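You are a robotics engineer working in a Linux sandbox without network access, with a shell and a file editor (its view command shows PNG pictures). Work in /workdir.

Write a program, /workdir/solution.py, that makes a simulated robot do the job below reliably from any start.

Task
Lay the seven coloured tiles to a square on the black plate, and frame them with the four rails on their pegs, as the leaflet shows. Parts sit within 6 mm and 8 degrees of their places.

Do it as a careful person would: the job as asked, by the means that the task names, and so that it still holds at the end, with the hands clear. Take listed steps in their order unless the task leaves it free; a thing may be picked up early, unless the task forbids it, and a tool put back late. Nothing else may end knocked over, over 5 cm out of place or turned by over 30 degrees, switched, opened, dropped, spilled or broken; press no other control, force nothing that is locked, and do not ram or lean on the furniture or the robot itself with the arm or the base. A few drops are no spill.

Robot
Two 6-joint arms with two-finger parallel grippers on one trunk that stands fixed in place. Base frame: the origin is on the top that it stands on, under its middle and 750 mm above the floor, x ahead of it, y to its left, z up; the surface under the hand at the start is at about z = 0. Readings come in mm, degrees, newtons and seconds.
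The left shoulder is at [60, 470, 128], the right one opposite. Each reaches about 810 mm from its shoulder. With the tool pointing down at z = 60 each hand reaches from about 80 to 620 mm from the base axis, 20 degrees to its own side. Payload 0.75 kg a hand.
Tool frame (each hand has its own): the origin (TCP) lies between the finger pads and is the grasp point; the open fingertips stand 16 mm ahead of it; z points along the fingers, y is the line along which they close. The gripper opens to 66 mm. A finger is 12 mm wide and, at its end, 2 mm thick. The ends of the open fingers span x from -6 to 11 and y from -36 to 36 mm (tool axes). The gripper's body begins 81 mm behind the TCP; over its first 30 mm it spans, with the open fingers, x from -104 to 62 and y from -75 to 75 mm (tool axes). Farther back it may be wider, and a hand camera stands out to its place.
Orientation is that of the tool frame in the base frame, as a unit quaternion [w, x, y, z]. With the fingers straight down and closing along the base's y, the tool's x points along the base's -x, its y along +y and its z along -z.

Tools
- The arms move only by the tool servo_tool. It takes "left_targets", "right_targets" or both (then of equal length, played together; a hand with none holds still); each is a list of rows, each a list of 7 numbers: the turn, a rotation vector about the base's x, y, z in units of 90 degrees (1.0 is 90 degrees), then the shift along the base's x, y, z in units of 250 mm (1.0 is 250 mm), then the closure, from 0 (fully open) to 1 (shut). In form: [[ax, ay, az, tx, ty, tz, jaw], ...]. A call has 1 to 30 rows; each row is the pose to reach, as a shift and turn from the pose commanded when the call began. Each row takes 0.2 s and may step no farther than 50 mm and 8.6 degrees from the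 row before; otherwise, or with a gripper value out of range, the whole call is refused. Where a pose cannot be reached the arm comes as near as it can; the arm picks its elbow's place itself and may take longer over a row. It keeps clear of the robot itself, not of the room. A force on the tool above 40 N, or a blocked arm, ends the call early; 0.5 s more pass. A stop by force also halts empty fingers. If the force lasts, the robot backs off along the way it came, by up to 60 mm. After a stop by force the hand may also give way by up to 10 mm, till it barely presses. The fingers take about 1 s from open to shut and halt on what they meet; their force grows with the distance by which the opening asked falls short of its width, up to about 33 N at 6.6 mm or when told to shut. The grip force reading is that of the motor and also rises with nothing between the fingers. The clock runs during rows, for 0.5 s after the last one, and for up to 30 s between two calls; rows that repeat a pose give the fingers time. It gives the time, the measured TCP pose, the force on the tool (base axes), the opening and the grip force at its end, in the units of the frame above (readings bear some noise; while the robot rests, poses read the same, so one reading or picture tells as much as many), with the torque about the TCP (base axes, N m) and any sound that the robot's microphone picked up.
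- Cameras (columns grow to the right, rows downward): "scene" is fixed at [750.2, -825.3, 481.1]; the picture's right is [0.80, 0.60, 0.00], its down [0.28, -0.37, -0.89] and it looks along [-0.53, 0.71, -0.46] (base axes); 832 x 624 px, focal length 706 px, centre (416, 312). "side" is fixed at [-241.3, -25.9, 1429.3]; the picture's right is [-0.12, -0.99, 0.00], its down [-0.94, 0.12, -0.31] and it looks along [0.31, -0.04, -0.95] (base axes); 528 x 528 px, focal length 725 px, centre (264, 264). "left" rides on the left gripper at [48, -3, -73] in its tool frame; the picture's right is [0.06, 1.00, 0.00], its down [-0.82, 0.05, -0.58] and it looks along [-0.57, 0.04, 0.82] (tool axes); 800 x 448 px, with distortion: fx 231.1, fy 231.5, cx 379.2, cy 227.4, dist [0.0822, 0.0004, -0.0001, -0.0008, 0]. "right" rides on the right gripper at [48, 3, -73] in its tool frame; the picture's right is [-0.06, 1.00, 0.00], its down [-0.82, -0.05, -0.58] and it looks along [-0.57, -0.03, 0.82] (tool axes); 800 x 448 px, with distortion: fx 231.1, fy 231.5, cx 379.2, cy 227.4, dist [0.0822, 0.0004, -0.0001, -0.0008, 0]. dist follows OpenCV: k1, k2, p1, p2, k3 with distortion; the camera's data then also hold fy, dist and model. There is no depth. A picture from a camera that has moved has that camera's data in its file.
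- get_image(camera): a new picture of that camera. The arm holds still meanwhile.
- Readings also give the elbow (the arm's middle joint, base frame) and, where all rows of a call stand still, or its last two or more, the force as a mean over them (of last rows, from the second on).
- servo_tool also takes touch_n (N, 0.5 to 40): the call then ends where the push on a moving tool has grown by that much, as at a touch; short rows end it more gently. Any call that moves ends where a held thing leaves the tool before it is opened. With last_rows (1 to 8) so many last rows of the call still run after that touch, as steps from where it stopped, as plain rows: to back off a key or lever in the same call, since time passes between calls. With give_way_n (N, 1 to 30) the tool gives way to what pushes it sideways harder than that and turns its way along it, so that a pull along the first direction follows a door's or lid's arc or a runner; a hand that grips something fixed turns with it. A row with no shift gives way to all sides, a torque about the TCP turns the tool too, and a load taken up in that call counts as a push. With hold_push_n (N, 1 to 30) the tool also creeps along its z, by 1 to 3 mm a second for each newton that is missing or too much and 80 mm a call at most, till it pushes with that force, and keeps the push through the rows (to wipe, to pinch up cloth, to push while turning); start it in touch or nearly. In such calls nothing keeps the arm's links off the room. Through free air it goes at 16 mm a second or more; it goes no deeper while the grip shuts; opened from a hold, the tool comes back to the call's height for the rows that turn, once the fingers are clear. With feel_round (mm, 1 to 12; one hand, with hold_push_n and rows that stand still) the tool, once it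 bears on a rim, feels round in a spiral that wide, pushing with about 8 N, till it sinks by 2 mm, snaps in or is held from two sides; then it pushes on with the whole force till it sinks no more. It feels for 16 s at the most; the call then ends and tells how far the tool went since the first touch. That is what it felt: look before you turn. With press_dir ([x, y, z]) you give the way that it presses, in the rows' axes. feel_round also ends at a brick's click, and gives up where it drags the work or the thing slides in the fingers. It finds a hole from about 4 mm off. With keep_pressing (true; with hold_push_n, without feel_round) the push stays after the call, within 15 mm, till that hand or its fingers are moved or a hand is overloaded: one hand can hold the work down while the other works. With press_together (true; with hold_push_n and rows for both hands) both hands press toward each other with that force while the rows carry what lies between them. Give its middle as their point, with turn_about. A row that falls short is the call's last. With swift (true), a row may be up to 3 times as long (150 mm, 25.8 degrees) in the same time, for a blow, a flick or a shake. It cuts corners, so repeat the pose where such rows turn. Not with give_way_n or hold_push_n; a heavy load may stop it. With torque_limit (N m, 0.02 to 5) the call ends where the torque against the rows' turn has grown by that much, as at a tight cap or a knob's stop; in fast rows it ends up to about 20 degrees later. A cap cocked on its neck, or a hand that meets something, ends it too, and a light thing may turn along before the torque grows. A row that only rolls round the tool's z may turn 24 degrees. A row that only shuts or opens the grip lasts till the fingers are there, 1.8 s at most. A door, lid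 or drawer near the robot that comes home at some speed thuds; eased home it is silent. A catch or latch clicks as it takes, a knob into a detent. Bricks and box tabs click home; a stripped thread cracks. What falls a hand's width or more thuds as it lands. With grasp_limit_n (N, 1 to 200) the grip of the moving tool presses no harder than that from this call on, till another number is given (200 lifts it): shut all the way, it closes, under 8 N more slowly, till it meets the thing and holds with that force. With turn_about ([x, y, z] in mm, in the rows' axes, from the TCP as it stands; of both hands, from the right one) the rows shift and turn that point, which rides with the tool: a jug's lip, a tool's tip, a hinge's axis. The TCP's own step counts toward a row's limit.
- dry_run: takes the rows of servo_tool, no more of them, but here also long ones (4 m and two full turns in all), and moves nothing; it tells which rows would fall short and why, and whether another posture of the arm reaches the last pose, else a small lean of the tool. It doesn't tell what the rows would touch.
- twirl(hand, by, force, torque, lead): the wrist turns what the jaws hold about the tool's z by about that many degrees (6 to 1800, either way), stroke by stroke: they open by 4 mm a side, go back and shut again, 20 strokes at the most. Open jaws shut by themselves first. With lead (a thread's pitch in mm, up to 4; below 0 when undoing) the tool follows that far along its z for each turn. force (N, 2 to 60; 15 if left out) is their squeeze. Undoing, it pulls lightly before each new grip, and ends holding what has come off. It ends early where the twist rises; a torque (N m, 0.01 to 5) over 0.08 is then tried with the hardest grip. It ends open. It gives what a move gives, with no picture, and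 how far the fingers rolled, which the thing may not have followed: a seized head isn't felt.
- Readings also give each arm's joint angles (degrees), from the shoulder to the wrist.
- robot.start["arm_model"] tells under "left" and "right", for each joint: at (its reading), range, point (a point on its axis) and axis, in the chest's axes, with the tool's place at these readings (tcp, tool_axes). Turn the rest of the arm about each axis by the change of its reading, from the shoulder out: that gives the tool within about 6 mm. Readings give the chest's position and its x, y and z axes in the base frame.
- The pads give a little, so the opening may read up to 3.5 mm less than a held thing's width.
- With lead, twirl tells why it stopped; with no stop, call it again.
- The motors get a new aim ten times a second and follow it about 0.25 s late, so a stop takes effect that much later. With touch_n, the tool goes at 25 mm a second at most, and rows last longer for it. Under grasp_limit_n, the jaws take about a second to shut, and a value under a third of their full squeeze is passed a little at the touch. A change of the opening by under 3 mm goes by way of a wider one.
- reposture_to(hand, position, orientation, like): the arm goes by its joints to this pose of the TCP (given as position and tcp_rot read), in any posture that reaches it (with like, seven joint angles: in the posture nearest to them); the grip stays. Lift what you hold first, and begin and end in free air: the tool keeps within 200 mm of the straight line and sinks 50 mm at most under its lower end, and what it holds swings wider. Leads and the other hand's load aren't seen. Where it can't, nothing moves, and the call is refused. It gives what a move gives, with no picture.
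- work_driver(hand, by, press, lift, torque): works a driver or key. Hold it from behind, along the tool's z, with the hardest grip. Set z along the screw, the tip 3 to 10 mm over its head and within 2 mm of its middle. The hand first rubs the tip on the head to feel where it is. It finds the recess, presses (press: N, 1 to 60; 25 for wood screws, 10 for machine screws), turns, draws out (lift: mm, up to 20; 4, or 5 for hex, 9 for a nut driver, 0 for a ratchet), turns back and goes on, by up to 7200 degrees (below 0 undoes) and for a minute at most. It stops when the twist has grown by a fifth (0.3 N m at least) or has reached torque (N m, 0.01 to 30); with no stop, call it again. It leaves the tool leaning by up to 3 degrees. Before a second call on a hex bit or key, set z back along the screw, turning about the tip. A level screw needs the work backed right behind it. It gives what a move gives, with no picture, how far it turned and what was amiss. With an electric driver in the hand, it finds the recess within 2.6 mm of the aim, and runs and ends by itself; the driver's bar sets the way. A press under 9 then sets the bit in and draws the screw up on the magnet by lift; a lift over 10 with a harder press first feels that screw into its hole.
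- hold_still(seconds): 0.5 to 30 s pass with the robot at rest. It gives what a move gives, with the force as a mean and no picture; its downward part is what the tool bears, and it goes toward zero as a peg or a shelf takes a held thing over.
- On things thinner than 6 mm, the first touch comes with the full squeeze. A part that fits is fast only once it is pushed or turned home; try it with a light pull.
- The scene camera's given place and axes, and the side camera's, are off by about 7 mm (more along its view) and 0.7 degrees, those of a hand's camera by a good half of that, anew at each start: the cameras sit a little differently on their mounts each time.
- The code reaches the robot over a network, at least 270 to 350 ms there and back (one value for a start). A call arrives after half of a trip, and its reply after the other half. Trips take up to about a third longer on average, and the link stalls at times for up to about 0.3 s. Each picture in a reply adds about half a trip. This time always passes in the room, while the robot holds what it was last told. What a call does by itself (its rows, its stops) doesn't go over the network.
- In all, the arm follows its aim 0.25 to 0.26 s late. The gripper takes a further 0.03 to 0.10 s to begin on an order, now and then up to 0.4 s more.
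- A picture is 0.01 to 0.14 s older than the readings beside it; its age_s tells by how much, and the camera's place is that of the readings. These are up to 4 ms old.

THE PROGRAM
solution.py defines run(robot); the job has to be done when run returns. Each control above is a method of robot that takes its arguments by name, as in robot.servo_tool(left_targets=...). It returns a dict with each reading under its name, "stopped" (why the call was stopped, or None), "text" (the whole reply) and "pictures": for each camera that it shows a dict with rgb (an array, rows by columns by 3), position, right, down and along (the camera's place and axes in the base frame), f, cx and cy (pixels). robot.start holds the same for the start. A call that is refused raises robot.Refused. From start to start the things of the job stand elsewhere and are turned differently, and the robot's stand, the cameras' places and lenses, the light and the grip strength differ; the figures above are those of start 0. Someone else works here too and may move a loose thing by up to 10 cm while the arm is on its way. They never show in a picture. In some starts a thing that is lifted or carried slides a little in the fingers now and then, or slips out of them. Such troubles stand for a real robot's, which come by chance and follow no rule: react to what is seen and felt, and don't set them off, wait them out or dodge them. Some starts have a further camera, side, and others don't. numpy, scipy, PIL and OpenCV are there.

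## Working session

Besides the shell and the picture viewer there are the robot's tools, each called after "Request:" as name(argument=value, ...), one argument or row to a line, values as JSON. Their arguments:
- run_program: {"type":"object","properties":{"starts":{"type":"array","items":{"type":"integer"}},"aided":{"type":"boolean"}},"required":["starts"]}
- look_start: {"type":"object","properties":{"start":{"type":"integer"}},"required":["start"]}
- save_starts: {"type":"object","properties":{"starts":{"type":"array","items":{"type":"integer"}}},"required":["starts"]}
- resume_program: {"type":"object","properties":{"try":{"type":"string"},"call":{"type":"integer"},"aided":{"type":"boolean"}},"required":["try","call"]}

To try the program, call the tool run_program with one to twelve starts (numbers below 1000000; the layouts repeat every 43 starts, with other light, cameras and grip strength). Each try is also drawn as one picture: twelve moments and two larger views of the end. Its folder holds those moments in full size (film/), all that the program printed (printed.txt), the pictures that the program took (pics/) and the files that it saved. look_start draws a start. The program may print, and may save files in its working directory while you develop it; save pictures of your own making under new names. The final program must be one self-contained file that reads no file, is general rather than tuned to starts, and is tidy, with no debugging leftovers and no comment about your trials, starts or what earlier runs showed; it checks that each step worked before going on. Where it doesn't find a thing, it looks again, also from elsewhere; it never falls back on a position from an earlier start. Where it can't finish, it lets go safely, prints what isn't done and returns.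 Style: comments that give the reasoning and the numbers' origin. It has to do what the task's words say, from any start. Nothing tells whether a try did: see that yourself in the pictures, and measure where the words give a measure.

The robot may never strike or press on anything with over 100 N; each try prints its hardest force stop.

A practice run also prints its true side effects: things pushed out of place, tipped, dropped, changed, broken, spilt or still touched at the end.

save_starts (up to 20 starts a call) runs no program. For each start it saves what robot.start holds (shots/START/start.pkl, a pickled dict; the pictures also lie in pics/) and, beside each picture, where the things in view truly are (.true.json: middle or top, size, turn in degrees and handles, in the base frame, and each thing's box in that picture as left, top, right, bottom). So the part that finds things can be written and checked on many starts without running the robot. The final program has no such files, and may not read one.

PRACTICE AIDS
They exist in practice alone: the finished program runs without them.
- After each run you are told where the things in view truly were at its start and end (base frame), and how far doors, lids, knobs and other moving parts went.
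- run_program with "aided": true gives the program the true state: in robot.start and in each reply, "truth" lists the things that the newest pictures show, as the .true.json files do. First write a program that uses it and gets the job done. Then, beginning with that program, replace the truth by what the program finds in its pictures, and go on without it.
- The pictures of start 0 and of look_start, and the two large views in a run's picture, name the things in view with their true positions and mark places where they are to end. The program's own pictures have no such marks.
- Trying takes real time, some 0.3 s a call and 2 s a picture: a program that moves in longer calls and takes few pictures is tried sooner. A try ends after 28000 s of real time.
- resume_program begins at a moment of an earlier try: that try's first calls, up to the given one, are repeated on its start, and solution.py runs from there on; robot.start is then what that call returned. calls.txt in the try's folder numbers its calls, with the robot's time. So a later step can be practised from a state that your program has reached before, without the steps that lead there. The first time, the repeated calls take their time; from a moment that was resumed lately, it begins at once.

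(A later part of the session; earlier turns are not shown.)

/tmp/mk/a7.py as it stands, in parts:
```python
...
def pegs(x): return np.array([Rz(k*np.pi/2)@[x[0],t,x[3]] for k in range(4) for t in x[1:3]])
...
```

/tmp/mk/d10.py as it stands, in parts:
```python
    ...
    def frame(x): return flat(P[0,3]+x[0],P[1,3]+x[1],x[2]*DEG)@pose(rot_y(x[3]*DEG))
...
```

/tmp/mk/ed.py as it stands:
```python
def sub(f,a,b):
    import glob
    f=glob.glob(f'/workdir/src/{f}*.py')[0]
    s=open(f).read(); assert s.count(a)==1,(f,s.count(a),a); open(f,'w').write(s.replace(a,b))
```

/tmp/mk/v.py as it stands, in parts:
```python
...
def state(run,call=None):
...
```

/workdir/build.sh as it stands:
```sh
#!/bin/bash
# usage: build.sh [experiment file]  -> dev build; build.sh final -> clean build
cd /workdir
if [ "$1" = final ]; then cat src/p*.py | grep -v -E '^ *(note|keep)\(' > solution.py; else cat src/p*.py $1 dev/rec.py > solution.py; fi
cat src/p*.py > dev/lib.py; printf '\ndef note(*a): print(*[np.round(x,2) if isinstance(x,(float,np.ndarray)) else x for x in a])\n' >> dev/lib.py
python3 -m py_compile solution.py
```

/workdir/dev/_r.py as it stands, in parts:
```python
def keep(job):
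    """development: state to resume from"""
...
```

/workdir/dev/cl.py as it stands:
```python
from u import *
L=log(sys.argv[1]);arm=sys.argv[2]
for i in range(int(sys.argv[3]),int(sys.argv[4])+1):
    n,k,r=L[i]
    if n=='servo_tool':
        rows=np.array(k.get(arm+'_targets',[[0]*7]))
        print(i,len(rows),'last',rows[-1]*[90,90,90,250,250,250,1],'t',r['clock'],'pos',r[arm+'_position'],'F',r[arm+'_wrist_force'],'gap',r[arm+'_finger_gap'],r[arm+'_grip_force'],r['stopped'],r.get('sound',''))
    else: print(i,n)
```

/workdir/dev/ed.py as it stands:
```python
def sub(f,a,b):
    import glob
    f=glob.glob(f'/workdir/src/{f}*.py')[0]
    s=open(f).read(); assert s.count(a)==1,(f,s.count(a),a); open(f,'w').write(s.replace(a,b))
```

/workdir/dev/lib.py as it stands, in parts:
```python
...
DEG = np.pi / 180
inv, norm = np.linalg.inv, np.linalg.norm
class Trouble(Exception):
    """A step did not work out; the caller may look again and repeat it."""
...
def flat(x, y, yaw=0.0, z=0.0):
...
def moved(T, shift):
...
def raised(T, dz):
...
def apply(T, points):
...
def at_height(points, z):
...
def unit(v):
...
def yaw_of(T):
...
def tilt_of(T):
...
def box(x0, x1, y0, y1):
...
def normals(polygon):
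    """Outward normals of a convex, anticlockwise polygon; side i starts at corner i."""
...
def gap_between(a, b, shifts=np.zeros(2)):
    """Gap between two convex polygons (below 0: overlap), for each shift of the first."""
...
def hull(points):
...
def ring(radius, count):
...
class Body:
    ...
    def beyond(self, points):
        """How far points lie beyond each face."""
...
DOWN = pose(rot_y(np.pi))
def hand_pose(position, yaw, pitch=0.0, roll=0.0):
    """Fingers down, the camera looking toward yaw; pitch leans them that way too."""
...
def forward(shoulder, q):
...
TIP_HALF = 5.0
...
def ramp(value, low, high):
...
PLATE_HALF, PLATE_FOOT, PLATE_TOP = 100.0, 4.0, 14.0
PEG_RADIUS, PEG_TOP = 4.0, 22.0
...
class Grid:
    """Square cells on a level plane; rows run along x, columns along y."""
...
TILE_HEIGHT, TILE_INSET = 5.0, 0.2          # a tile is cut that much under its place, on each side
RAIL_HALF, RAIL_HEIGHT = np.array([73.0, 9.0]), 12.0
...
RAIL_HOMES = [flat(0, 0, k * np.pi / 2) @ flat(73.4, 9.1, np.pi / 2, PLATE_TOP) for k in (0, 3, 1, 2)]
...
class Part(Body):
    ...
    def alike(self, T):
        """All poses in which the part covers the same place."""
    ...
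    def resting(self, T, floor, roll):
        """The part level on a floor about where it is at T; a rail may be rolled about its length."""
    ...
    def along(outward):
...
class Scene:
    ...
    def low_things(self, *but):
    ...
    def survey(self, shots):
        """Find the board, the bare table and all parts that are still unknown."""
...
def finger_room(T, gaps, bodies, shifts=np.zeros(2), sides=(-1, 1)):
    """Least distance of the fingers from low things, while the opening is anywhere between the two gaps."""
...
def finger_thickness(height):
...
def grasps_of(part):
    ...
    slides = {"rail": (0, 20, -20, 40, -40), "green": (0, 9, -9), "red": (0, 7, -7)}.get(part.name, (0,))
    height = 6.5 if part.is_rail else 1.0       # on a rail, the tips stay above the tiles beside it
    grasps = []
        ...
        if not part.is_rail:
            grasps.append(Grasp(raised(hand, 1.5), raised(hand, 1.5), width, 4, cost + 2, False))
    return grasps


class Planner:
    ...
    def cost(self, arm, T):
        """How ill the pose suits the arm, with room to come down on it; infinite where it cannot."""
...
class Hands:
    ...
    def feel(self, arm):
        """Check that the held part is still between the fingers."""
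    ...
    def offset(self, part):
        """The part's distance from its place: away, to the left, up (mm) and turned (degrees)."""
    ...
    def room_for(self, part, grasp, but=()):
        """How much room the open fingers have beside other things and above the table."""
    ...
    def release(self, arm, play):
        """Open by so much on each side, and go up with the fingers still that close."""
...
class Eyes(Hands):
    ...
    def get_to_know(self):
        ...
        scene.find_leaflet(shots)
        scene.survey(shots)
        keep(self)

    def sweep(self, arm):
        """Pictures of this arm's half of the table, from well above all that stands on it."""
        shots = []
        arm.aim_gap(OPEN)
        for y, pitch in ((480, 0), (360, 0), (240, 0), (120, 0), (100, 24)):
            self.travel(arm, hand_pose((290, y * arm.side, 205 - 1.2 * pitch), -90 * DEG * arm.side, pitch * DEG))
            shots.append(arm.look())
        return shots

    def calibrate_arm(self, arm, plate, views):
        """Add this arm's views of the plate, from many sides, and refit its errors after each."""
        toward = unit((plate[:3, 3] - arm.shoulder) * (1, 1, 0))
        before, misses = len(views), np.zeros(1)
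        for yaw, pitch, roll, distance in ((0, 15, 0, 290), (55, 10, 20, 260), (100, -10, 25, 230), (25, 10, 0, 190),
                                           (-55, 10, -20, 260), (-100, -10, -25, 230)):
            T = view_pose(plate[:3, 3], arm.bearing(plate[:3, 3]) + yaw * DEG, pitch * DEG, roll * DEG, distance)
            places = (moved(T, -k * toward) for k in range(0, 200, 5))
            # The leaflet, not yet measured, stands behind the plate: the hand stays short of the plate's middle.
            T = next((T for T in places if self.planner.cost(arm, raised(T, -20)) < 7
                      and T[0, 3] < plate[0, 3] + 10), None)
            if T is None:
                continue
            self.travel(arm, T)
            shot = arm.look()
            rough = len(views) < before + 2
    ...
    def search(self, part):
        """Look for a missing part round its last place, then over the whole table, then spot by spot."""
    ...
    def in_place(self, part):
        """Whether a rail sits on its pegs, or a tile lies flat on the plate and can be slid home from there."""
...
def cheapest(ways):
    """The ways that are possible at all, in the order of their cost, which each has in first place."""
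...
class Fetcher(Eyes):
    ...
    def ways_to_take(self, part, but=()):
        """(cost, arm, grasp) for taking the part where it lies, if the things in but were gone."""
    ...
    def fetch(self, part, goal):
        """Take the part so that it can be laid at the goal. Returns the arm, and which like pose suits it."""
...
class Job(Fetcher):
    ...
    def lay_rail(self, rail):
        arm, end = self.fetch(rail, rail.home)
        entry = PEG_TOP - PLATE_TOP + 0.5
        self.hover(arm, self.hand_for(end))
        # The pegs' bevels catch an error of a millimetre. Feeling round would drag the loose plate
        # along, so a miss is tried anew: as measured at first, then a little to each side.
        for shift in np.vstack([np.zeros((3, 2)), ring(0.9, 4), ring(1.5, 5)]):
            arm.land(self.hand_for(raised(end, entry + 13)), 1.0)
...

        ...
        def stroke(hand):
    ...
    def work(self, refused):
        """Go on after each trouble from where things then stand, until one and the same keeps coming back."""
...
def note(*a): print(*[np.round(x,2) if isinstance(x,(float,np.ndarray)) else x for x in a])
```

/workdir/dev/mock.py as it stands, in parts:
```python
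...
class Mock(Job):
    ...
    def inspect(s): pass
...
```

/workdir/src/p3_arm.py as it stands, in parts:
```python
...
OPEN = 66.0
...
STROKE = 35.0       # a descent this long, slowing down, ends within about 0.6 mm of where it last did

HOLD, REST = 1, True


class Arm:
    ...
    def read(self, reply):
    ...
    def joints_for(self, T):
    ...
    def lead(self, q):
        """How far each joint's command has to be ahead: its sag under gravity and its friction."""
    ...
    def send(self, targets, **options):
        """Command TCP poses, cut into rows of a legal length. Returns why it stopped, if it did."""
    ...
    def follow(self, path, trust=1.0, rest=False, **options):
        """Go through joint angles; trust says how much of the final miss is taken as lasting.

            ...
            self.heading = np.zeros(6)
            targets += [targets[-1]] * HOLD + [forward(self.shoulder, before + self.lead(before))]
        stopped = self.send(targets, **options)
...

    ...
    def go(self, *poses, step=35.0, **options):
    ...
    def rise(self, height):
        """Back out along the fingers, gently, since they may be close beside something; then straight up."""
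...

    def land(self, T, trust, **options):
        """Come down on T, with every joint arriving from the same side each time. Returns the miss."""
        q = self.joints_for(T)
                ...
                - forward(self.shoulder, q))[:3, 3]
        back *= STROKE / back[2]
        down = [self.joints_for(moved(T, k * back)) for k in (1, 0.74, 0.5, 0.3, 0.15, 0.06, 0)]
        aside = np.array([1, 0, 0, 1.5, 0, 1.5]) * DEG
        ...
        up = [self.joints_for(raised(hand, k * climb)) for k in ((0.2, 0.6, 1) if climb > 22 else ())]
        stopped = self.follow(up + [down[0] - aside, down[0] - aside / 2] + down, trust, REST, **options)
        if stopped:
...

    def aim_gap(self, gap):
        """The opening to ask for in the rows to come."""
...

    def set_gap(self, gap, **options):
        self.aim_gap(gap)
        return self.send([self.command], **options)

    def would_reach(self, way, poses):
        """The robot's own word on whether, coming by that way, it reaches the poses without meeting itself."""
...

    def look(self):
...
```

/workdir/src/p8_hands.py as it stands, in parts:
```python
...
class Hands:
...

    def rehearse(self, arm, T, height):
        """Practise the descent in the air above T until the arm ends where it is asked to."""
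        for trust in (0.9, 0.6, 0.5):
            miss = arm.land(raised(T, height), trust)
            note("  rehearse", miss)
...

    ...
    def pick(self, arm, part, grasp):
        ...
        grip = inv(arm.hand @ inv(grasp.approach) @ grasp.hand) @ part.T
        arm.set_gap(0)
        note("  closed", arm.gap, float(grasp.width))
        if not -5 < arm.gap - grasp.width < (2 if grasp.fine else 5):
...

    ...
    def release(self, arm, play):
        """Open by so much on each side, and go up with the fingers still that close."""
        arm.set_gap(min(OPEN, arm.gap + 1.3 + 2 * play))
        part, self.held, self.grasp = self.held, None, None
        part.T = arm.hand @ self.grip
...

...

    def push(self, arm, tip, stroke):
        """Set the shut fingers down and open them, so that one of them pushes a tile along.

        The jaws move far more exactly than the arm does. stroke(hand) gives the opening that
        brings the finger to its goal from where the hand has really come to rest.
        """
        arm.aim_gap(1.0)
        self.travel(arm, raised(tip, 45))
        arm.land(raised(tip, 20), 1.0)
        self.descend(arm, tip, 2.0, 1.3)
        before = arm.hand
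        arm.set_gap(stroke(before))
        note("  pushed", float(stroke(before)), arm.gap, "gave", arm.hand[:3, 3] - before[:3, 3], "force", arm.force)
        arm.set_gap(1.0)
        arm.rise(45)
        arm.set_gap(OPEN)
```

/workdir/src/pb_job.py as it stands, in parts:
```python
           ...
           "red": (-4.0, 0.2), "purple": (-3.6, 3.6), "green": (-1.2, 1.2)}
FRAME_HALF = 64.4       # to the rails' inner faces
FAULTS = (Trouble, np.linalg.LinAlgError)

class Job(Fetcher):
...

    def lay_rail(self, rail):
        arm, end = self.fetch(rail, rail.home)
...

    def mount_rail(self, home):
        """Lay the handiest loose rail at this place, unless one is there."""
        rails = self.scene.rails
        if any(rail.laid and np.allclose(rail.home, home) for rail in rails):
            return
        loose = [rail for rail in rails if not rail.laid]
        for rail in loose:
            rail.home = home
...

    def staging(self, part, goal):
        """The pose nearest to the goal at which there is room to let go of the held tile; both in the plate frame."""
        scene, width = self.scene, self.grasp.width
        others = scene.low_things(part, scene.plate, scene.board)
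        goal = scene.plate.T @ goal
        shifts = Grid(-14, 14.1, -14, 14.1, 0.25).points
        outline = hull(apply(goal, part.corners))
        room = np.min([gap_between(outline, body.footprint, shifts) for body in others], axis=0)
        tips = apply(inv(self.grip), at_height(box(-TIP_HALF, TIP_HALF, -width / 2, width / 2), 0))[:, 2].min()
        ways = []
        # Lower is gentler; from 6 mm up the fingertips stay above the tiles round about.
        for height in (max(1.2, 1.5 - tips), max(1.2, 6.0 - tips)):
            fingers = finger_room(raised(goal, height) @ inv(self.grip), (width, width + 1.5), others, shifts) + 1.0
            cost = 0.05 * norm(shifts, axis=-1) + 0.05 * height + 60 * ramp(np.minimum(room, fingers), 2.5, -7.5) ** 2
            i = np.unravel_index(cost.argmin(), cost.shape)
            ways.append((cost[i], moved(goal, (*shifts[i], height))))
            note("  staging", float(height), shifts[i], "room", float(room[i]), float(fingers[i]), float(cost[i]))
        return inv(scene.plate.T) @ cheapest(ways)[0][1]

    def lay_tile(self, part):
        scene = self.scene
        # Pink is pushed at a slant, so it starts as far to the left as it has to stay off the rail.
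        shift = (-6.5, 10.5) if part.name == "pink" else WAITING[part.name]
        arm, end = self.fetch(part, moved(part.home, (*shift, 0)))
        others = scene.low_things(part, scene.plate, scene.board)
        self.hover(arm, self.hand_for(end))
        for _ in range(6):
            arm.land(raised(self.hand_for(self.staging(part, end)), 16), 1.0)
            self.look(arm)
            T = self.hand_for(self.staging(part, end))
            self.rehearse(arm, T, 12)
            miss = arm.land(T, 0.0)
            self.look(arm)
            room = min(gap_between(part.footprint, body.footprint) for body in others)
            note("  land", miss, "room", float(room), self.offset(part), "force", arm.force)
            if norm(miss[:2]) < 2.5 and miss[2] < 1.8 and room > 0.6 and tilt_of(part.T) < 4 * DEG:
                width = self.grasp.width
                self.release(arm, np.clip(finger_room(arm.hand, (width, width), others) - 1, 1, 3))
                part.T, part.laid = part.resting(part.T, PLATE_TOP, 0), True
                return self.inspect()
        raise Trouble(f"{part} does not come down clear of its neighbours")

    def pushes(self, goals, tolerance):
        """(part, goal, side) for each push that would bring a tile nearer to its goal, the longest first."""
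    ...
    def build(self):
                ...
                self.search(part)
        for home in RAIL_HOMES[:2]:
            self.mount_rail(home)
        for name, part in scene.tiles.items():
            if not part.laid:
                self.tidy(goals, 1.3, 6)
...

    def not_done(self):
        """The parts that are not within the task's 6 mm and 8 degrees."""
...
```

Request:
resume_program(
  try="021_start11",
  call=54,
)

```text
start 11: the program ran to its end; ended at 323 s after 109 calls; force stops 0; side effects: none; picture: runs/024_start11/film.png
truly, at the start (base frame, mm): frame rail middle [315.0, -160.0, 16.0], turned -90.0 degrees; frame rail middle [352.0, -180.0, 16.0], turned 92.0 degrees; frame rail middle [415.0, -160.0, 16.0], turned -90.0 degrees; frame rail middle [506.0, -212.0, 14.0], turned -151.0 degrees; large triangle tile middle [114.0, 155.0, 3.0], turned -63.0 degrees; large triangle tile middle [298.0, 349.0, 3.0], turned 5.0 degrees; small triangle tile middle [200.0, -94.0, 3.0], turned -46.0 degrees; small triangle tile middle [407.0, 340.0, 3.0], turned 4.0 degrees; parallelogram tile middle [78.0, -162.0, 3.0], turned 68.0 degrees; medium triangle tile middle [365.0, 232.0, 3.0], turned -97.0 degrees; square tile middle [266.0, 238.0, 3.0], turned -71.0 degrees; frame plate middle [330.0, 75.0, 11.0], turned -90.0 degrees; rail board middle [390.0, -160.0, 5.0], turned -90.0 degrees; tangram leaflet middle [606.0, 61.0, 133.0], turned -90.0 degrees; colour reader middle [300.0, -375.0, 14.0], turned -90.0 degrees; read button middle [266.0, -417.0, 34.0], slid to -0.0 (shut 0.0, open 3.0)
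truly, at the end (base frame, mm): frame rail middle [315.0, -160.0, 16.0], turned -90.0 degrees; frame rail middle [352.0, -180.0, 16.0], turned 92.0 degrees; frame rail middle [415.0, -160.0, 16.0], turned -90.0 degrees; frame rail middle [506.0, -212.0, 14.0], turned -151.0 degrees; large triangle tile middle [114.0, 155.0, 3.0], turned -63.0 degrees; large triangle tile middle [298.0, 349.0, 3.0], turned 5.0 degrees; small triangle tile middle [200.0, -94.0, 3.0], turned -46.0 degrees; small triangle tile middle [407.0, 340.0, 3.0], turned 4.0 degrees; parallelogram tile middle [78.0, -162.0, 3.0], turned 68.0 degrees; medium triangle tile middle [365.0, 232.0, 3.0], turned -97.0 degrees; square tile middle [266.0, 238.0, 3.0], turned -71.0 degrees; frame plate middle [330.0, 75.0, 11.0], turned -90.0 degrees; tangram tray middle [275.0, 525.0, 5.0], turned -90.0 degrees; rail board middle [390.0, -160.0, 5.0], turned -90.0 degrees; wooden cube middle [415.0, 475.0, 15.0], turned -78.0 degrees; wooden cube middle [425.0, 545.0, 15.0], turned -110.0 degrees
truly, parts that move: read button slides from 0 (shut) to 3 (open) mm: -0 at the start, -0 to -0 on the way, -0 at the end; colour reader switch turns from -12 (shut) to 12 (open) degrees: -12 at the start, -12 to -12 on the way, -12 at the end; timer start button slides from 0 (shut) to 3 (open) mm: -0 at the start, -0 to -0 on the way, -0 at the end; timer reset button slides from 0 (shut) to 3 (open) mm: -0 at the start, -0 to -0 on the way, -0 at the end
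```

```bash
cd /workdir; grep -E "RES|Trace|Error" $(ls -d runs/*_start11 | tail -1)/notes.txt | sed -E 's/\[ +/[/g; s/ +/ /g'
```

```text
[19] RES left 0 False miss [0.12 0.37 0.18] [0.91 0.3 0.45] sink [-0.25 0.27 -1.22] [-0.34 0.36 -1.83] up [0.23 0.55 4.49] [0.07 0.42 0.21]
[36] RES left 0 True miss [0.4 0.13 -0.21] [0.36 0.47 0.67] sink [-0.15 -0.1 0.14] [0. 0.09 0.4 ] up [0.39 -1.05 5.76] [0.45 0.29 0.28]
[53] RES left 2 True miss [-0.55 0.53 -0.62] [0.83 0.59 0.66] sink [-0.2 -0.28 0.26] [0.13 -0.53 0.25] up [0.27 -0.86 7.36] [0.12 0.24 0.29]
[74] RES right 0 False miss [-0.61 -0.12 -0.74] [0.48 0.56 0.77] sink [-0.62 -0.52 -1.97] [-0.53 -0.22 -2.47] up [0.06 0.34 4.44] [0.37 1.32 2.18]
[91] RES right 0 True miss [0.54 0.08 0.03] [0.38 0.62 1.36] sink [0.55 0.84 0.37] [0.73 0.81 0.43] up [0.49 1.43 5.94] [0.05 0.19 0.77]
[108] RES right 2 True miss [-0.35 -0.36 -2.85] [0.54 0.64 1.02] sink [0.25 -0.19 0.2 ] [0.38 0.25 0.13] up [0.62 0.9 6.11] [0.47 0.44 1.21]
```

```bash
cd /workdir; python3 dev/cl.py 024_start11 right 58 108 | awk '$2>5' | sed -E 's/\[ +/[/g; s/ +/ /g; s/last \[[^]]*\]//' | cut -c1-80; python3 dev/cl.py 024_start11 left 20 37 | awk '$2>5' | sed -E 's/\[ +/[/g; s/ +/ /g; s/last \[[^]]*\]//' | cut -c1-80
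```

```text
58 9  t 211.6 pos [255.9, 26.7, 60.6] F [1.0, 0.7, 3.4] gap 0.0 25.5 None 
59 12  t 214.8 pos [258.2, 27.5, 63.2] F [0.1, 0.5, 3.6] gap 0.0 26.0 None 
60 12  t 218.1 pos [256.7, 27.4, 63.4] F [0.3, 0.9, 2.9] gap 0.0 25.5 None 
61 10  t 220.9 pos [256.5, 27.6, 46.1] F [-0.8, -2.7, 2.5] gap 0.0 25.9 None 
65 12  t 227.7 pos [257.1, 27.3, 61.8] F [-0.6, -0.3, 2.1] gap 0.0 25.5 None 
66 10  t 230.6 pos [257.0, 26.6, 46.2] F [-0.1, 0.6, 2.5] gap 0.0 25.9 None 
70 12  t 237.3 pos [256.4, 27.1, 61.7] F [-0.4, -2.0, 1.4] gap 0.0 26.0 None 
71 10  t 240.2 pos [257.7, 28.3, 47.4] F [0.1, 0.5, 2.3] gap 0.0 26.1 None 
75 13  t 247.2 pos [257.4, 28.1, 64.4] F [1.4, 4.9, -0.7] gap 0.0 25.3 None 
76 13  t 250.6 pos [257.6, 26.4, 63.2] F [-0.4, -1.6, -1.3] gap 0.0 26.1 None 
77 13  t 254.0 pos [257.5, 28.1, 61.7] F [2.1, 6.2, -1.1] gap 0.0 25.9 None 
78 10  t 256.9 pos [258.1, 28.0, 48.4] F [-2.5, -5.3, -1.0] gap 0.0 26.1 None 
82 13  t 263.9 pos [257.8, 27.2, 65.0] F [-1.6, -5.6, -1.9] gap 0.0 25.7 None 
83 10  t 266.7 pos [258.4, 26.8, 46.0] F [-0.3, -0.5, -1.5] gap 0.0 25.6 None 
87 13  t 273.7 pos [257.9, 26.8, 63.7] F [-2.3, -4.1, -2.4] gap 0.0 26.0 None 
88 10  t 276.5 pos [258.4, 28.0, 46.4] F [-2.1, -4.8, -2.3] gap 0.0 25.7 None 
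92 15  t 284.5 pos [257.5, 27.8, 64.7] F [-1.6, -4.4, -2.6] gap 0.0 25.9 None 
93 15  t 288.4 pos [257.9, 27.5, 62.9] F [-1.8, -6.2, -1.9] gap 0.0 26.1 None 
94 15  t 292.2 pos [256.6, 27.4, 59.4] F [-0.3, 1.8, -1.3] gap 0.0 25.6 None 
95 15  t 296.0 pos [257.1, 27.3, 43.8] F [0.6, 2.4, -2.0] gap 0.0 25.5 None 
99 15  t 303.4 pos [257.2, 27.4, 62.1] F [-2.6, -5.2, -1.6] gap 0.0 26.1 None 
100 12  t 306.8 pos [256.7, 26.1, 43.5] F [-0.6, 0.5, -1.7] gap 0.0 25.9 None 
104 15  t 314.1 pos [257.7, 26.7, 60.4] F [0.6, 0.2, -1.6] gap 0.0 25.1 None 
105 12  t 317.4 pos [257.9, 27.8, 44.7] F [2.6, 8.1, 0.3] gap 0.0 26.2 None 
20 13  t 128.0 pos [331.0, 68.9, 64.7] F [1.4, -2.9, -0.6] gap 0.0 25.5 None 
21 13  t 131.4 pos [331.4, 70.1, 64.5] F [-0.8, 1.4, -2.3] gap 0.0 26.0 None 
22 13  t 134.8 pos [332.6, 69.7, 64.6] F [0.0, 1.6, -2.0] gap 0.0 26.3 None 
23 10  t 137.7 pos [332.1, 70.0, 47.3] F [-0.2, 1.0, -2.0] gap 0.0 25.8 None 
27 13  t 144.7 pos [331.7, 70.5, 63.1] F [-2.3, 2.7, -1.3] gap 0.0 25.5 None 
28 10  t 147.5 pos [332.0, 69.2, 48.6] F [1.1, -0.3, -2.0] gap 0.0 25.6 None 
32 13  t 154.5 pos [331.6, 69.3, 63.5] F [-0.9, 0.3, -1.7] gap 0.0 25.9 None 
33 10  t 157.3 pos [332.1, 69.9, 47.4] F [-1.6, 1.7, -2.4] gap 0.0 25.8 None 
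37 15  t 164.7 pos [332.5, 69.7, 63.3] F [3.4, -5.1, -2.1] gap 0.0 25.6 None 
```

```bash
cd /workdir; python3 - <<'E'
import sys;sys.path.insert(0,'dev')
from ed import sub
sub('p3','HOLD, REST = 1, True\n','')
sub('p3','''            targets += [targets[-1]] * HOLD + [forward(self.shoulder, before + self.lead(before))]''','''            targets.append(forward(self.shoulder, before + self.lead(before)))''')
sub('p3','''    def land(self, T, trust, **options):
        """Come down on T, with every joint arriving from the same side each time. Returns the miss."""''','''    def relax(self):
        """Stay where the hand is, without pressing on whatever it touches."""
        self.follow([], trust=0.0, rest=True)

    def land(self, T, trust, slant=np.zeros(3)):
        """Come down on T, with every joint arriving from the same side each time. Returns the miss.

        slant is how far to the side the hand still is, for each millimetre of height.
        """''')
sub('p3','''        back *= STROKE / back[2]
''','''        back = max((STROKE * (back / back[2] + k * slant) for k in (1, 1.4, 0.7)),
                   key=lambda back: min(*abs(q - self.joints_for(moved(T, back)))[1:3], 1.2 * DEG))
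''')
sub('p3','''+ down, trust, REST, **options)''','''+ down, trust, rest=True)''')
sub('p3','''    def set_gap(self, gap, **options):
        self.aim_gap(gap)
        return self.send([self.command], **options)''','''    def set_gap(self, gap):
        self.aim_gap(gap)
        self.send([self.command])''')
sub('p3','''    def would_reach(''','''    def lengthen(self, length):
        """Take the fingertips as that much farther out; the camera stays where it is."""
        self.errors[11] += length
        self.mount = flat(0, 0, 0, -length) @ self.mount

    def would_reach(''')
sub('p8','''    def rehearse(self, arm, T, height):''','''    def rehearse(self, arm, T, height, slant=np.zeros(3)):''')
sub('p8','''            miss = arm.land(raised(T, height), trust)''','''            miss = arm.land(raised(T, height), trust, slant)''')
sub('p8','''        arm.set_gap(0)
        note("  closed"''','''        arm.relax()
        arm.set_gap(0)
        note("  closed"''')
sub('p8','''        arm.set_gap(min(OPEN, arm.gap + 1.3 + 2 * play))
''','''        arm.relax()
        note("  release", float(play), "tips", (inv(self.scene.plate.T) @ arm.hand)[:3, 3])
        arm.set_gap(min(OPEN, arm.gap + 1.3 + 2 * play))
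        note("  released", arm.gap, "tips", (inv(self.scene.plate.T) @ arm.hand)[:3, 3])
''')
s=open('src/p8_hands.py').read();i=s.index('    def push(')
open('src/p8_hands.py','w').write(s[:i]+'''    def push(self, arm, tip, stroke):
        """Set the shut fingers down and open them, so that one of them pushes a tile along.

        The jaws move far more exactly than the arm does. stroke(hand) gives the opening that brings
        the finger to its goal from where the hand has really come to rest; poses are in the plate frame.
        """
        plate = self.scene.plate
        arm.aim_gap(0)
        self.hover(arm, plate.T @ tip)
        arm.land(raised(plate.T @ tip, 20), 1.0)
        self.descend(arm, plate.T @ tip, 2.0, 1.3)
        arm.relax()
        hand = inv(plate.T) @ arm.hand
        arm.set_gap(stroke(hand))
        note("  pushed", float(stroke(hand)), arm.gap, "height", hand[2, 3] - PLATE_TOP, "gave", (inv(plate.T) @ arm.hand - hand)[:3, 3], "force", arm.force)
        arm.set_gap(0)
        arm.rise(45)
        arm.aim_gap(OPEN)
''')
sub('p9','''        scene.survey(shots)
        keep(self)
''','''        scene.survey(shots)
        for arm in self.arms[::-1]:
            self.touch_plate(arm)
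        keep(self)

    def touch_plate(self, arm):
        """The pictures leave the fingers' length open by a millimetre or two: a touch on the plate tells it."""
        scene = self.scene
        spots = [scene.plate.T @ hand_pose((x, y, PLATE_TOP), yaw * DEG)
                 for x, y, yaw in product((-70, -30, 10), (-75, -30, 10, 50), range(0, 360, 45))]
        spots = [T for T in spots if finger_room(T, (0, 0), scene.low_things(scene.plate, scene.board)) > 10]
        # From there the camera should look across the plate, as it will at work.
        spot = min(spots, key=lambda T: self.planner.cost(arm, T) + norm(apply(T, (-30, 0, 0)) - scene.plate.middle) / 30)
        place = inv(scene.plate.T) @ spot
        arm.aim_gap(0)
        self.hover(arm, spot)
        spot = scene.plate.T @ place
        for height in (20, 6):
            arm.land(raised(spot, height), 0.9)
        arm.go(raised(spot, -3.5), step=1.5, trust=0.0)         # presses with about 10 N
        length = arm.hand[2, 3] - spot[2, 3]
        note("touch", arm.name, place[:2, 3], yaw_of(place @ DOWN) / DEG, float(length), arm.force)
        arm.rise(45)
        arm.aim_gap(OPEN)
        if -2 < length < 3.5:
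            arm.lengthen(length)
''')
sub('p7','''    height = 6.5 if part.is_rail else 1.0 ''','''    height = 7.0 if part.is_rail else 1.8 ''')
sub('p7','''raised(hand, 1.5), raised(hand, 1.5), width, 4,''','''raised(hand, 1.2), raised(hand, 1.2), width, 4,''')

sub('pb','''        entry = PEG_TOP - PLATE_TOP + 0.5
''','''        entry = PEG_TOP - PLATE_TOP + 0.5
        # A rail clears its neighbours by half a millimetre, and meets them before it meets the pegs. It
        # therefore comes in at a slant from the open side; once it is beside them, they only guide it.
        slant = sum((-0.45 * unit(other.home[:3, 3] - other.home[:3, 1] * 0 ) for other in []), np.zeros(3))
''')
E
python3 - <<'E'
import sys;sys.path.insert(0,'/workdir/dev')
import os;os.chdir('/workdir')
from u import *
for h in RAIL_HOMES: print(h[:3,3],h[:3,0],h[:3,1])
E
```

```text
[73.4  9.1 14. ] [0. 1. 0.] [-1.  0.  0.]
[  9.1 -73.4  14. ] [ 1. -0.  0.] [0. 1. 0.]
[-9.1 73.4 14. ] [-1.  0.  0.] [-0. -1.  0.]
[-73.4  -9.1  14. ] [-0. -1.  0.] [ 1. -0.  0.]
```

```bash
cd /workdir; python3 - <<'E'
s=open('src/pb_job.py').read()
a=s.index('    def lay_rail(self, rail):');b=s.index('    def mount_rail(')
s=s[:a]+'''    def open_side(self, rail):
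        """The way in which the rail gets away from the rails that it would touch in its place."""
        away = np.zeros(3)
        for other in self.scene.rails:
            along, across, _ = apply(inv(rail.home), other.home[:3, 3])
            if other.laid and across < 100:
                away += (1, 0, 0) if along < 0 else (0, -1, 0)
        return (self.scene.plate.T @ rail.home)[:3, :3] @ away

    def lay_rail(self, rail):
        arm, end = self.fetch(rail, rail.home)
        entry = PEG_TOP - PLATE_TOP + 0.5
        # A rail clears its neighbours by half a millimetre and meets them before it meets the pegs.
        # So it comes in at a slant; once it is beside them, they only guide it.
        slant = 0.45 * self.open_side(rail)
        self.hover(arm, self.hand_for(end))
        # The pegs' bevels catch an error of a millimetre. Feeling round would drag the loose plate
        # along, so a miss is tried anew: as measured at first, then a little to each side.
        for shift in np.vstack([np.zeros((3, 2)), ring(0.9, 4), ring(1.5, 5)]):
            arm.land(self.hand_for(raised(end, entry + 13)), 1.0, slant)
            self.look(arm)
            seat = self.hand_for(moved(end, (*shift, 0)))
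            self.rehearse(arm, raised(seat, entry), 8, slant)
            miss = arm.land(raised(seat, entry), 0.0, slant)
            note("  entry", shift, miss, arm.force)
            if norm(miss[:2]) > 1.4 or miss[2] > 2.8:
                continue
            # Only a rail that has begun to sink is pressed further: on a peg's head it would swing in the fingers.
            for height, reached in ((3.0, 6.0), (-2.0, 2.0)):
                arm.go(raised(seat, height), step=2.0, trust=0.0)
                note("  seat", height, arm.hand[:3, 3] - seat[:3, 3], arm.force)
                if arm.hand[2, 3] - seat[2, 3] > reached:
                    break
            else:
                self.look(arm)
                note("  seated", self.offset(rail), tilt_of(inv(self.scene.plate.T) @ rail.T) / DEG)
                if self.in_place(rail):
                    self.release(arm, 4)
                    rail.T, rail.laid = self.scene.plate.T @ end, True
                    return
        raise Trouble("a rail does not go onto its pegs")

'''+s[b:]
a=s.index('    def staging(self');b=s.index('    def pushes(')
s=s[:a]+'''    def staging(self, part, goal):
        """The pose nearest to the goal at which there is room to let go of the held tile; both in the plate frame."""
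        scene, width = self.scene, self.grasp.width
        others = scene.low_things(part, scene.plate, scene.board)
        goal = scene.plate.T @ goal
        shifts = Grid(-14, 14.1, -14, 14.1, 0.25).points
        outline = hull(apply(goal, part.corners))
        room = np.min([gap_between(outline, body.footprint, shifts) for body in others], axis=0)
        tips = apply(inv(self.grip), at_height(box(-TIP_HALF, TIP_HALF, -width / 2, width / 2), 0))[:, 2].min()
        ways = []
        # Lower is gentler. Where it is tight, the fingertips stay above the tiles, or above the pegs as well.
        for least in (1.5, TILE_HEIGHT + 1.7, PEG_TOP - PLATE_TOP + 1.5):
            height = max(1.2, least - tips)
            fingers = finger_room(raised(goal, height) @ inv(self.grip), (width, width + 2 * LETTING_GO), others, shifts)
            cost = 0.05 * norm(shifts, axis=-1) + 0.05 * height + 60 * ramp(np.minimum(room, fingers), 2.5, -7.5) ** 2
            i = np.unravel_index(cost.argmin(), cost.shape)
            ways.append((cost[i], moved(goal, (*shifts[i], height))))
            note("  staging", float(height), shifts[i], "room", float(room[i]), float(fingers[i]), float(cost[i]))
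        return inv(scene.plate.T) @ cheapest(ways)[0][1]

    def lay_tile(self, part):
        scene = self.scene
        # Pink is pushed at a slant, so it starts as far to the left as it has to stay off the rail.
        shift = (-8.0, 11.5) if part.name == "pink" else WAITING[part.name]
        arm, end = self.fetch(part, moved(part.home, (*shift, 0)))
        others, width = scene.low_things(part, scene.plate, scene.board), self.grasp.width
        self.hover(arm, self.hand_for(end))
        for attempt in range(6):
            arm.land(raised(self.hand_for(self.staging(part, end)), 16), 1.0)
            self.look(arm)
            T = self.hand_for(self.staging(part, end))
            self.rehearse(arm, T, 12)
            miss = arm.land(T, 0.0)
            self.feel(arm)
            part.T = arm.hand @ self.grip
            room = min(gap_between(part.footprint, body.footprint) for body in others)
            fingers = finger_room(arm.hand, (width, width + 2 * LETTING_GO), others)
            note("  land", miss, "room", float(room), float(fingers), self.offset(part), "force", arm.force)
            if norm(miss[:2]) < 2.5 and miss[2] < 2 and min(room, fingers) > 0.9 - 0.2 * attempt:
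                self.release(arm, LETTING_GO)
                part.T, part.laid = part.resting(part.T, PLATE_TOP, 0), True
                return self.inspect()
        raise Trouble(f"{part} does not come down clear of its neighbours")

'''+s[b:]
s=s.replace('''FRAME_HALF = 64.4 ''','''LETTING_GO = 1.5        # each finger's way on release; for less, the jaws would first open wider
FRAME_HALF = 64.4 ''')
a=s.index('    def pushes(');b=s.index('    def not_done(')
s=s[:a]+'''    def place_of(self, part):
        return inv(self.scene.plate.T) @ part.T

    def pushes(self, goals, tolerance):
        """(part, goal, side) for each push that would bring a tile nearer to its goal, the longest first."""
        found = []
        for part, shift in goals.items():
            goal = min(part.alike(moved(part.home, (*shift, 0))), key=lambda G: abs(yaw_of(inv(G) @ self.place_of(part))))
            for i, n in enumerate(part.normals[:-2]):
                ends = at_height(part.outline[[i, (i + 1) % len(part.outline)]], 0)
                out = apply(inv(goal) @ self.place_of(part), 0.85 * ends + 0.15 * ends[::-1]) @ n - part.offsets[i]
                if out.max() > tolerance and out.mean() > 0:
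                    found.append((-out.max(), part, goal, i))
        return [way[1:] for way in cheapest(found)]

    def nudge(self, part, goal, i, beyond):
        """Push side i of the tile to where it belongs, and that much beyond. False if no finger fits in."""
        scene = self.scene
        error = inv(goal) @ self.place_of(part)
        n, height = part.normals[i], 2.6
        along = np.cross((0, 0, 1), n)
        ends = at_height(part.outline[[i, (i + 1) % len(part.outline)]], 0) @ along
        direction = -goal[:3, :3] @ n
        # A push through the middle squares the tile up. If it is too short for that, the end that stands out
        # is pushed: the farther off the middle, the more the tile turns (its radius of gyration is about 18 mm).
        askew = yaw_of(error)
        best = -np.sign(askew) * min(18 ** 2 * abs(askew) / max(error[:3, 3] @ n + beyond, 0.3), 30)
        others = scene.low_things(part, scene.plate, scene.board)
        ways = []
        for slide, flip in product(np.arange(-36, 37, 1.5), (0, np.pi)):
            if ends[0] + 7 < slide < ends[1] - 7:
                point = n * part.offsets[i] + slide * along
                out = apply(error, point) @ n - part.offsets[i]
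                back = out + 3.0 + finger_thickness(TILE_HEIGHT - height)
                tip = goal @ hand_pose(point + back * n + (0, 0, height), np.arctan2(along[1], along[0]) + flip)
                gap, front, T = 2 * (out + 3.0 + beyond), int(np.sign(tip[:3, 1] @ direction)), scene.plate.T @ tip
                # The pushing finger may meet other tiles at the very end of its way, and move them too.
                room = min(finger_room(T, (0, gap + 2), others, sides=(-front,)),
                           finger_room(T, (0, gap - 2 * beyond - 3), others, sides=(front,)))
                ways += [(self.planner.cost(arm, T) + abs(slide - best) / 4 + ramp(room, 3, 1) + (arm is not self.active)
                          + abs(yaw_of(inv(T) @ arm.hand)) / 4, arm, tip, slide) for arm in self.arms if room > 1.2]
        if not cheapest(ways):
            return False

        def stroke(hand):
            T = inv(goal) @ hand
            return 2 * (T[:3, 3] @ n - part.offsets[i] - finger_thickness(TILE_HEIGHT - max(T[2, 3], 0)) + beyond)

        _, arm, tip, slide = cheapest(ways)[0]
        note("nudge", part.name, i, arm.name, float(cheapest(ways)[0][0]), float(beyond), "at", float(slide), "from", self.offset(part))
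        self.push(arm, tip, stroke)
        part.T = moved(part.T, scene.plate.T[:3, :3] @ direction * max(error[:3, 3] @ n, 0))
        return True

    def tidy(self, goals, tolerance, rounds):
        """Slide laid tiles to their goals. Where they end against the rails, they are pushed firmly."""
        done = []
        for _ in range(rounds):
            for part, goal, i in self.pushes(goals, tolerance):
                firm, again = goals[part] == SNUG, done.count((part, i))
                if again < 2 and self.nudge(part, goal, i, 1.2 * firm + 0.6 * again):
                    done.append((part, i))
                    self.inspect()
                    break
            else:
                break

    def overhang(self, home):
        """How far the tiles reach into a rail's place."""
        corners = np.vstack([apply(inv(home) @ self.place_of(part), part.corners) for part in self.scene.tiles.values()])
        return RAIL_HALF[1] - corners[:, 1].min()

    def build(self):
        """The leaflet's steps in order; what is done already is passed over."""
        scene, goals = self.scene, {}
        for part in scene.parts:
            if part.T is None:
                self.search(part)
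        for home in RAIL_HOMES[:2]:
            self.mount_rail(home)
        for name, part in scene.tiles.items():
            if not part.laid:
                self.tidy(goals, 1.3, 6)
                keep(self)
                self.lay_tile(part)
                keep(self)
            goals[part] = WAITING[name]
            if name == "blue":
                goals[scene.tiles["pink"]] = SNUG
        for home in RAIL_HOMES[2:]:
            if not self.mounted(home):
                if max(map(self.overhang, filter(lambda home: not self.mounted(home), RAIL_HOMES))) > -0.4:
                    self.tidy(dict.fromkeys(goals, SNUG), 0.8, 12)
                note("overhang", [round(float(self.overhang(h)), 2) for h in RAIL_HOMES])
                keep(self)
                if self.overhang(home) > 0.6:       # the play of the rail's holes
                    raise Trouble("the tiles do not close up enough for the last rails")
                self.mount_rail(home)

'''+s[b:]
s=s.replace('''    def mount_rail(self, home):
        """Lay the handiest loose rail at this place, unless one is there."""
        rails = self.scene.rails
        if any(rail.laid and np.allclose(rail.home, home) for rail in rails):
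            return
        loose = [rail for rail in rails if not rail.laid]
''','''    def mounted(self, home):
        return any(rail.laid and np.allclose(rail.home, home) for rail in self.scene.rails)

    def mount_rail(self, home):
        """Lay the handiest loose rail at this place."""
        loose = [rail for rail in self.scene.rails if not rail.laid]
''').replace('''        for home in RAIL_HOMES[:2]:
            self.mount_rail(home)
''','''        for home in RAIL_HOMES[:2]:
            if not self.mounted(home):
                self.mount_rail(home)
''').replace('''FRAME_HALF = 64.4       # to the rails' inner faces
''','')
open('src/pb_job.py','w').write(s)
E
grep -n FRAME_HALF src/*; ./build.sh dev/x5.py; cat dev/mock.py
```

```text
"""planner-only walk through each layout"""
from lay import *
import lib,time
def boxes(th):
    out=[]
    for n,l in th.items():
        for x in l:
            if not any(k in n for k in('tile','frame','rail board','leaflet','button','switch')) and 'size' in x and abs(x['centre'][0]-300)<450 and abs(x['centre'][1])<600 and x['foot_top_z'][0]>-5:
                a,b=x['size'][:2];out.append((n,Body(box(-a/2,a/2,-b/2,b/2),x['foot_top_z'][1],flat(*x['centre'][:2],x['yaw']*DEG))))
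    return out
class Robot:
    def __init__(s,st): s.start=pickle.load(open(f'shots/{st}/start.pkl','rb'))
class Mock(Job):
    def allowed(s,arm,T): return True
    def examine(s,*a): return []
    def inspect(s): pass
    def fly(s,arm,T):
        load=apply(s.grip,s.held.corners) if s.held else np.zeros((0,3))
        A=s.at if arm is s.active else hand_pose((270,440*arm.side,210),-45*DEG*arm.side)
        s.planner.route(arm,A,raised(T,55),load);s.at=raised(T,55);s.active=arm
    def pick(s,arm,part,grasp):
        T=part.T@grasp.approach;s.fly(arm,T);c=s.planner.cost(arm,T);r=s.room_for(part,grasp)
        un=finger_room(T,(grasp.width,grasp.opening),[b for n,b in s.extra])
        hullgap=min([b.beyond(apply(T,HAND_HULL)).max(1).min() for n,b in s.extra]+[99])
        s.txt.append(f"{part.name}:{arm.name[0]}"+(f"(c{c:.1f} g{grasp.cost:.1f} r{r:.1f} foot{norm(T[:2,3]-arm.shoulder[:2]):.0f} pole{norm(T[:2,3]):.0f})" if c>3 or grasp.cost>2.6 or r<1.5 else '')+(f"!!other{un:.0f},{hullgap:.0f}" if un<4 or hullgap<6 else ''))
        s.held,s.grasp,s.grip=part,grasp,inv(grasp.hand)
    def set_down(s,arm,T):
        s.fly(arm,T@inv(s.grip));p=s.held;s.txt[-1]+=f"->[{T[0,3]:.0f},{T[1,3]:.0f} c{s.planner.cost(arm,T@inv(s.grip)):.0f}]";p.T=p.resting(T,s.scene.floor_at(T[:2,3]),0);s.held=None
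    def put(s,part,goal):
        arm,end=s.fetch(part,goal);T=s.hand_for(end);s.fly(arm,T);c=s.planner.cost(arm,T)
        if c>3: s.txt[-1]+=f"=>c{c:.1f}"
        part.T,part.laid,s.held=s.scene.plate.T@end,True,None
    def lay_rail(s,rail): s.put(rail,rail.home)
    def lay_tile(s,part): s.put(part,moved(part.home,(*WAITING[part.name],0)))
    def tidy(s,*a): pass
    def overhang(s): return 0
def setup(st):
    th,P,rails=layout(st);job=Mock(Robot(st));sc=job.scene;job.txt=[]
    x=th['frame plate'][0];sc.anchor=flat(*x['centre'][:2],wrap(x['yaw']*DEG,np.pi/2));sc.set_plate(sc.anchor)
    x=th.get('rail board',[dict(centre=sc.anchor[:2,3]+(60,-235),yaw=-90)])[0];sc.board.T=flat(*x['centre'][:2],x['yaw']*DEG)
    sc.leaflet.T=sc.anchor@flat(176,-14)@pose(rot_x(np.pi/2),(0,LEAFLET_HALF,0))
    for k,T in P.items(): sc.tiles[k].T=T
    for r,(T,tilt,span) in zip(sc.rails,rails):
        pitch=np.arcsin(np.clip((span-12-(6*np.sin(2*tilt*DEG)+1 if tilt>15 else 0))/146,0,1)) if tilt<80 else 0
        roll=np.sqrt(max((tilt*DEG)**2-pitch**2,0)) if tilt>10 else 0
        c=[r.rolled(T@flat(0,0,0,6)@pose(rot_y(a*pitch))@flat(0,0,0,-6),b*roll) for a in(1,-1) for b in(1,-1)]
        def pen(T):
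            pts=apply(T,np.vstack([(1-k)*r.corners+k*r.corners[[1,0,3,2,5,4,7,6]] for k in np.linspace(0,.5,12)]))
            return sum(np.clip(-b.beyond(pts).max(1),0,None).sum() for b in (sc.board,sc.plate))+np.clip(-pts[:,2],0,None).sum()
        r.T=min(c,key=pen)
    job.extra=boxes(th)
    sc.known[:]=True
    for b in [b for n,b in job.extra]+[Body(ring(60,8),9,flat(0,0))]+[Body(ring(100,8),9,flat(40,y)) for y in(470,-470)]+[Body(box(0,200,-215,215),9,sc.anchor@flat(170,-14))]: sc.known&=~sc.grid.mask(b.footprint)
    return job
if __name__=='__main__':
    lib.note=lambda *a:None;lib.keep=lambda *a:None
    for st in map(int,sys.argv[1:]):
        job=setup(st);t=time.time()
        if any(p.T is None for p in job.scene.parts): print(st,'incomplete',[p.name for p in job.scene.parts if p.T is None]);continue
        try: job.build()
        except Trouble as e: job.txt.append('TROUBLE '+str(e))
        print(st,'%.0fs'%(time.time()-t),*job.txt,flush=True)
```

```bash
cd /workdir; sed -i 's/def overhang(s): return 0/def overhang(s,h): return -1/' dev/mock.py; cat > dev/g2.py <<'E'
from v import *
lib.note=lambda *a:None
for run,call,name in (('021_start36',258,'yellow'),('021_start36',399,'orange'),('021_start16',428,'purple'),('021_start16',443,'purple')):
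    job=state(run,call);p=job.scene.tiles[name]
    if p.T is None: print(run,call,'none');continue
    T=inv(job.scene.plate.T)@p.T
    print(run,call,name,T[:3,3],tilt_of(T)/DEG,'corner z',apply(T,at_height(p.outline,0))[:,2])
    for c,arm,g in job.ways_to_take(p)[:3]: print('   ',round(c,1),arm.name,g.cost,g.opening-g.width,g.hand[2,3],job.room_for(p,g))
E
python3 dev/g2.py; python3 dev/top.py 021_start36 257 397;cp v/a.png v/b.png; python3 dev/top.py 021_start16 427 443; python3 -c "
import cv2,numpy as np
cv2.imwrite('v/a.png',cv2.resize(np.hstack([cv2.imread('v/b.png'),cv2.imread('v/a.png')]),None,fx=.75,fy=.75,interpolation=cv2.INTER_AREA))"
```

```text
021_start36 258 yellow [14.85 32.4  16.99] 5.473887425237243 corner z [15.13 16.96 18.91]
    0.0 left 0.0 10.999999999999996 1.8 4.299375706899479
    0.0 left 0.0 10.999999999999996 1.8 4.299375706899479
    1.5 left 1.5 4.400000000000002 1.8 4.299375706899479
021_start36 399 orange [ 18.83 -19.15  19.61] 0.7043978283918569 corner z [19.35 19.78 19.69]
    0.0 left 0.0 10.999999999999996 1.8 5.451521871993631
    1.5 left 1.5 4.400000000000002 1.8 5.572495059242751
    1.5 left 1.5 10.999999999999996 2.839558454088797 5.4915497956245645
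021_start16 428 purple [ 1.7  78.24 16.59] 5.667935734076158 corner z [19.18 18.41 12.2 ]
    16.7 left 4.5 13.0 2.839558454088797 -1.7812674709172143
    16.8 left 6.125 13.0 3.913091308703497 -1.4952084301831405
    17.0 left 6.125 13.0 3.913091308703497 -1.4952084301831405
021_start16 443 purple [ 1.92 78.21 14.11] 0.012498219098499106 corner z [14.12 14.12 14.1 ]
    19.6 left 3.5 22.288668888315847 2.839558454088797 -2.410451924522931
    21.2 left 5.125 22.288668888315847 3.913091308703497 -2.41052178725721
    21.2 left 5.125 22.288668888315847 3.913091308703497 -2.4105314658895054
```

View /workdir/v/a.png

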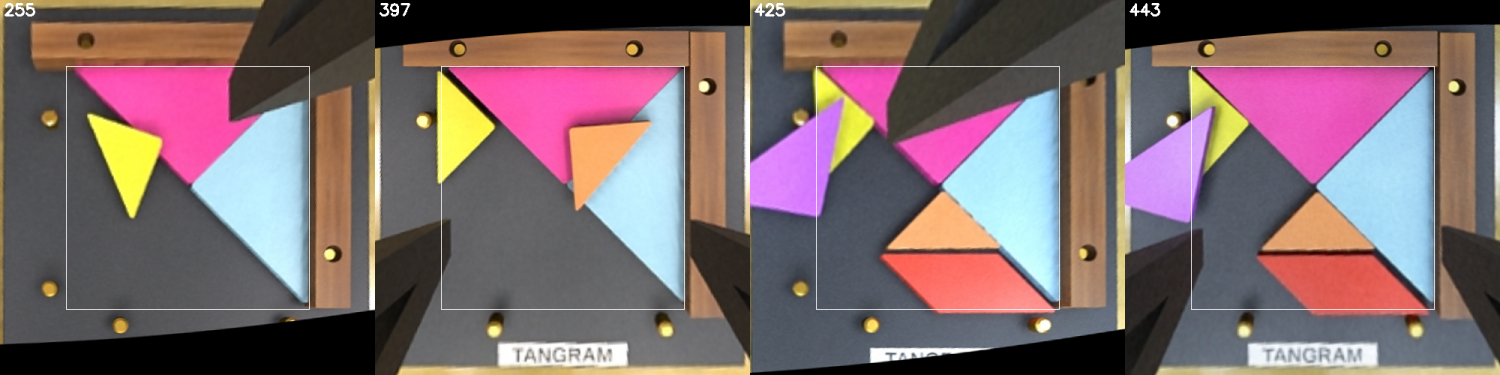

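```bash
cd /workdir; tail -32 runs/021_start36/notes.txt | grep -E "purple|plate|TROUBLE" | cut -c1-200 | sed -E 's/\[ +/[/g; s/ +/ /g'; grep "inspected purple" runs/021_start36/notes.txt | tail -4
```

```text
[689] laid purple [0.26 0.04 0. 1.21] 0.44 1.0
[689] measure purple [297.18 127.01 14.9 ] 1.73 tilt 0.02 0.79 0.32 [0.47 0.5 0.79]
[689] inspected purple [8.76 9.06 0.9 1.48] 0.02 False
[601]   inspected purple [ 1.6  -1.57  0.56  0.18] 0.06 False
[615]   inspected purple [ 1.6  -1.55  0.57  0.02] 0.05 False
[661]   inspected purple [ 1.42 -2.12  0.47 -0.02] 0.06 False
[689]   inspected purple [8.76 9.06 0.9  1.48] 0.02 False
```

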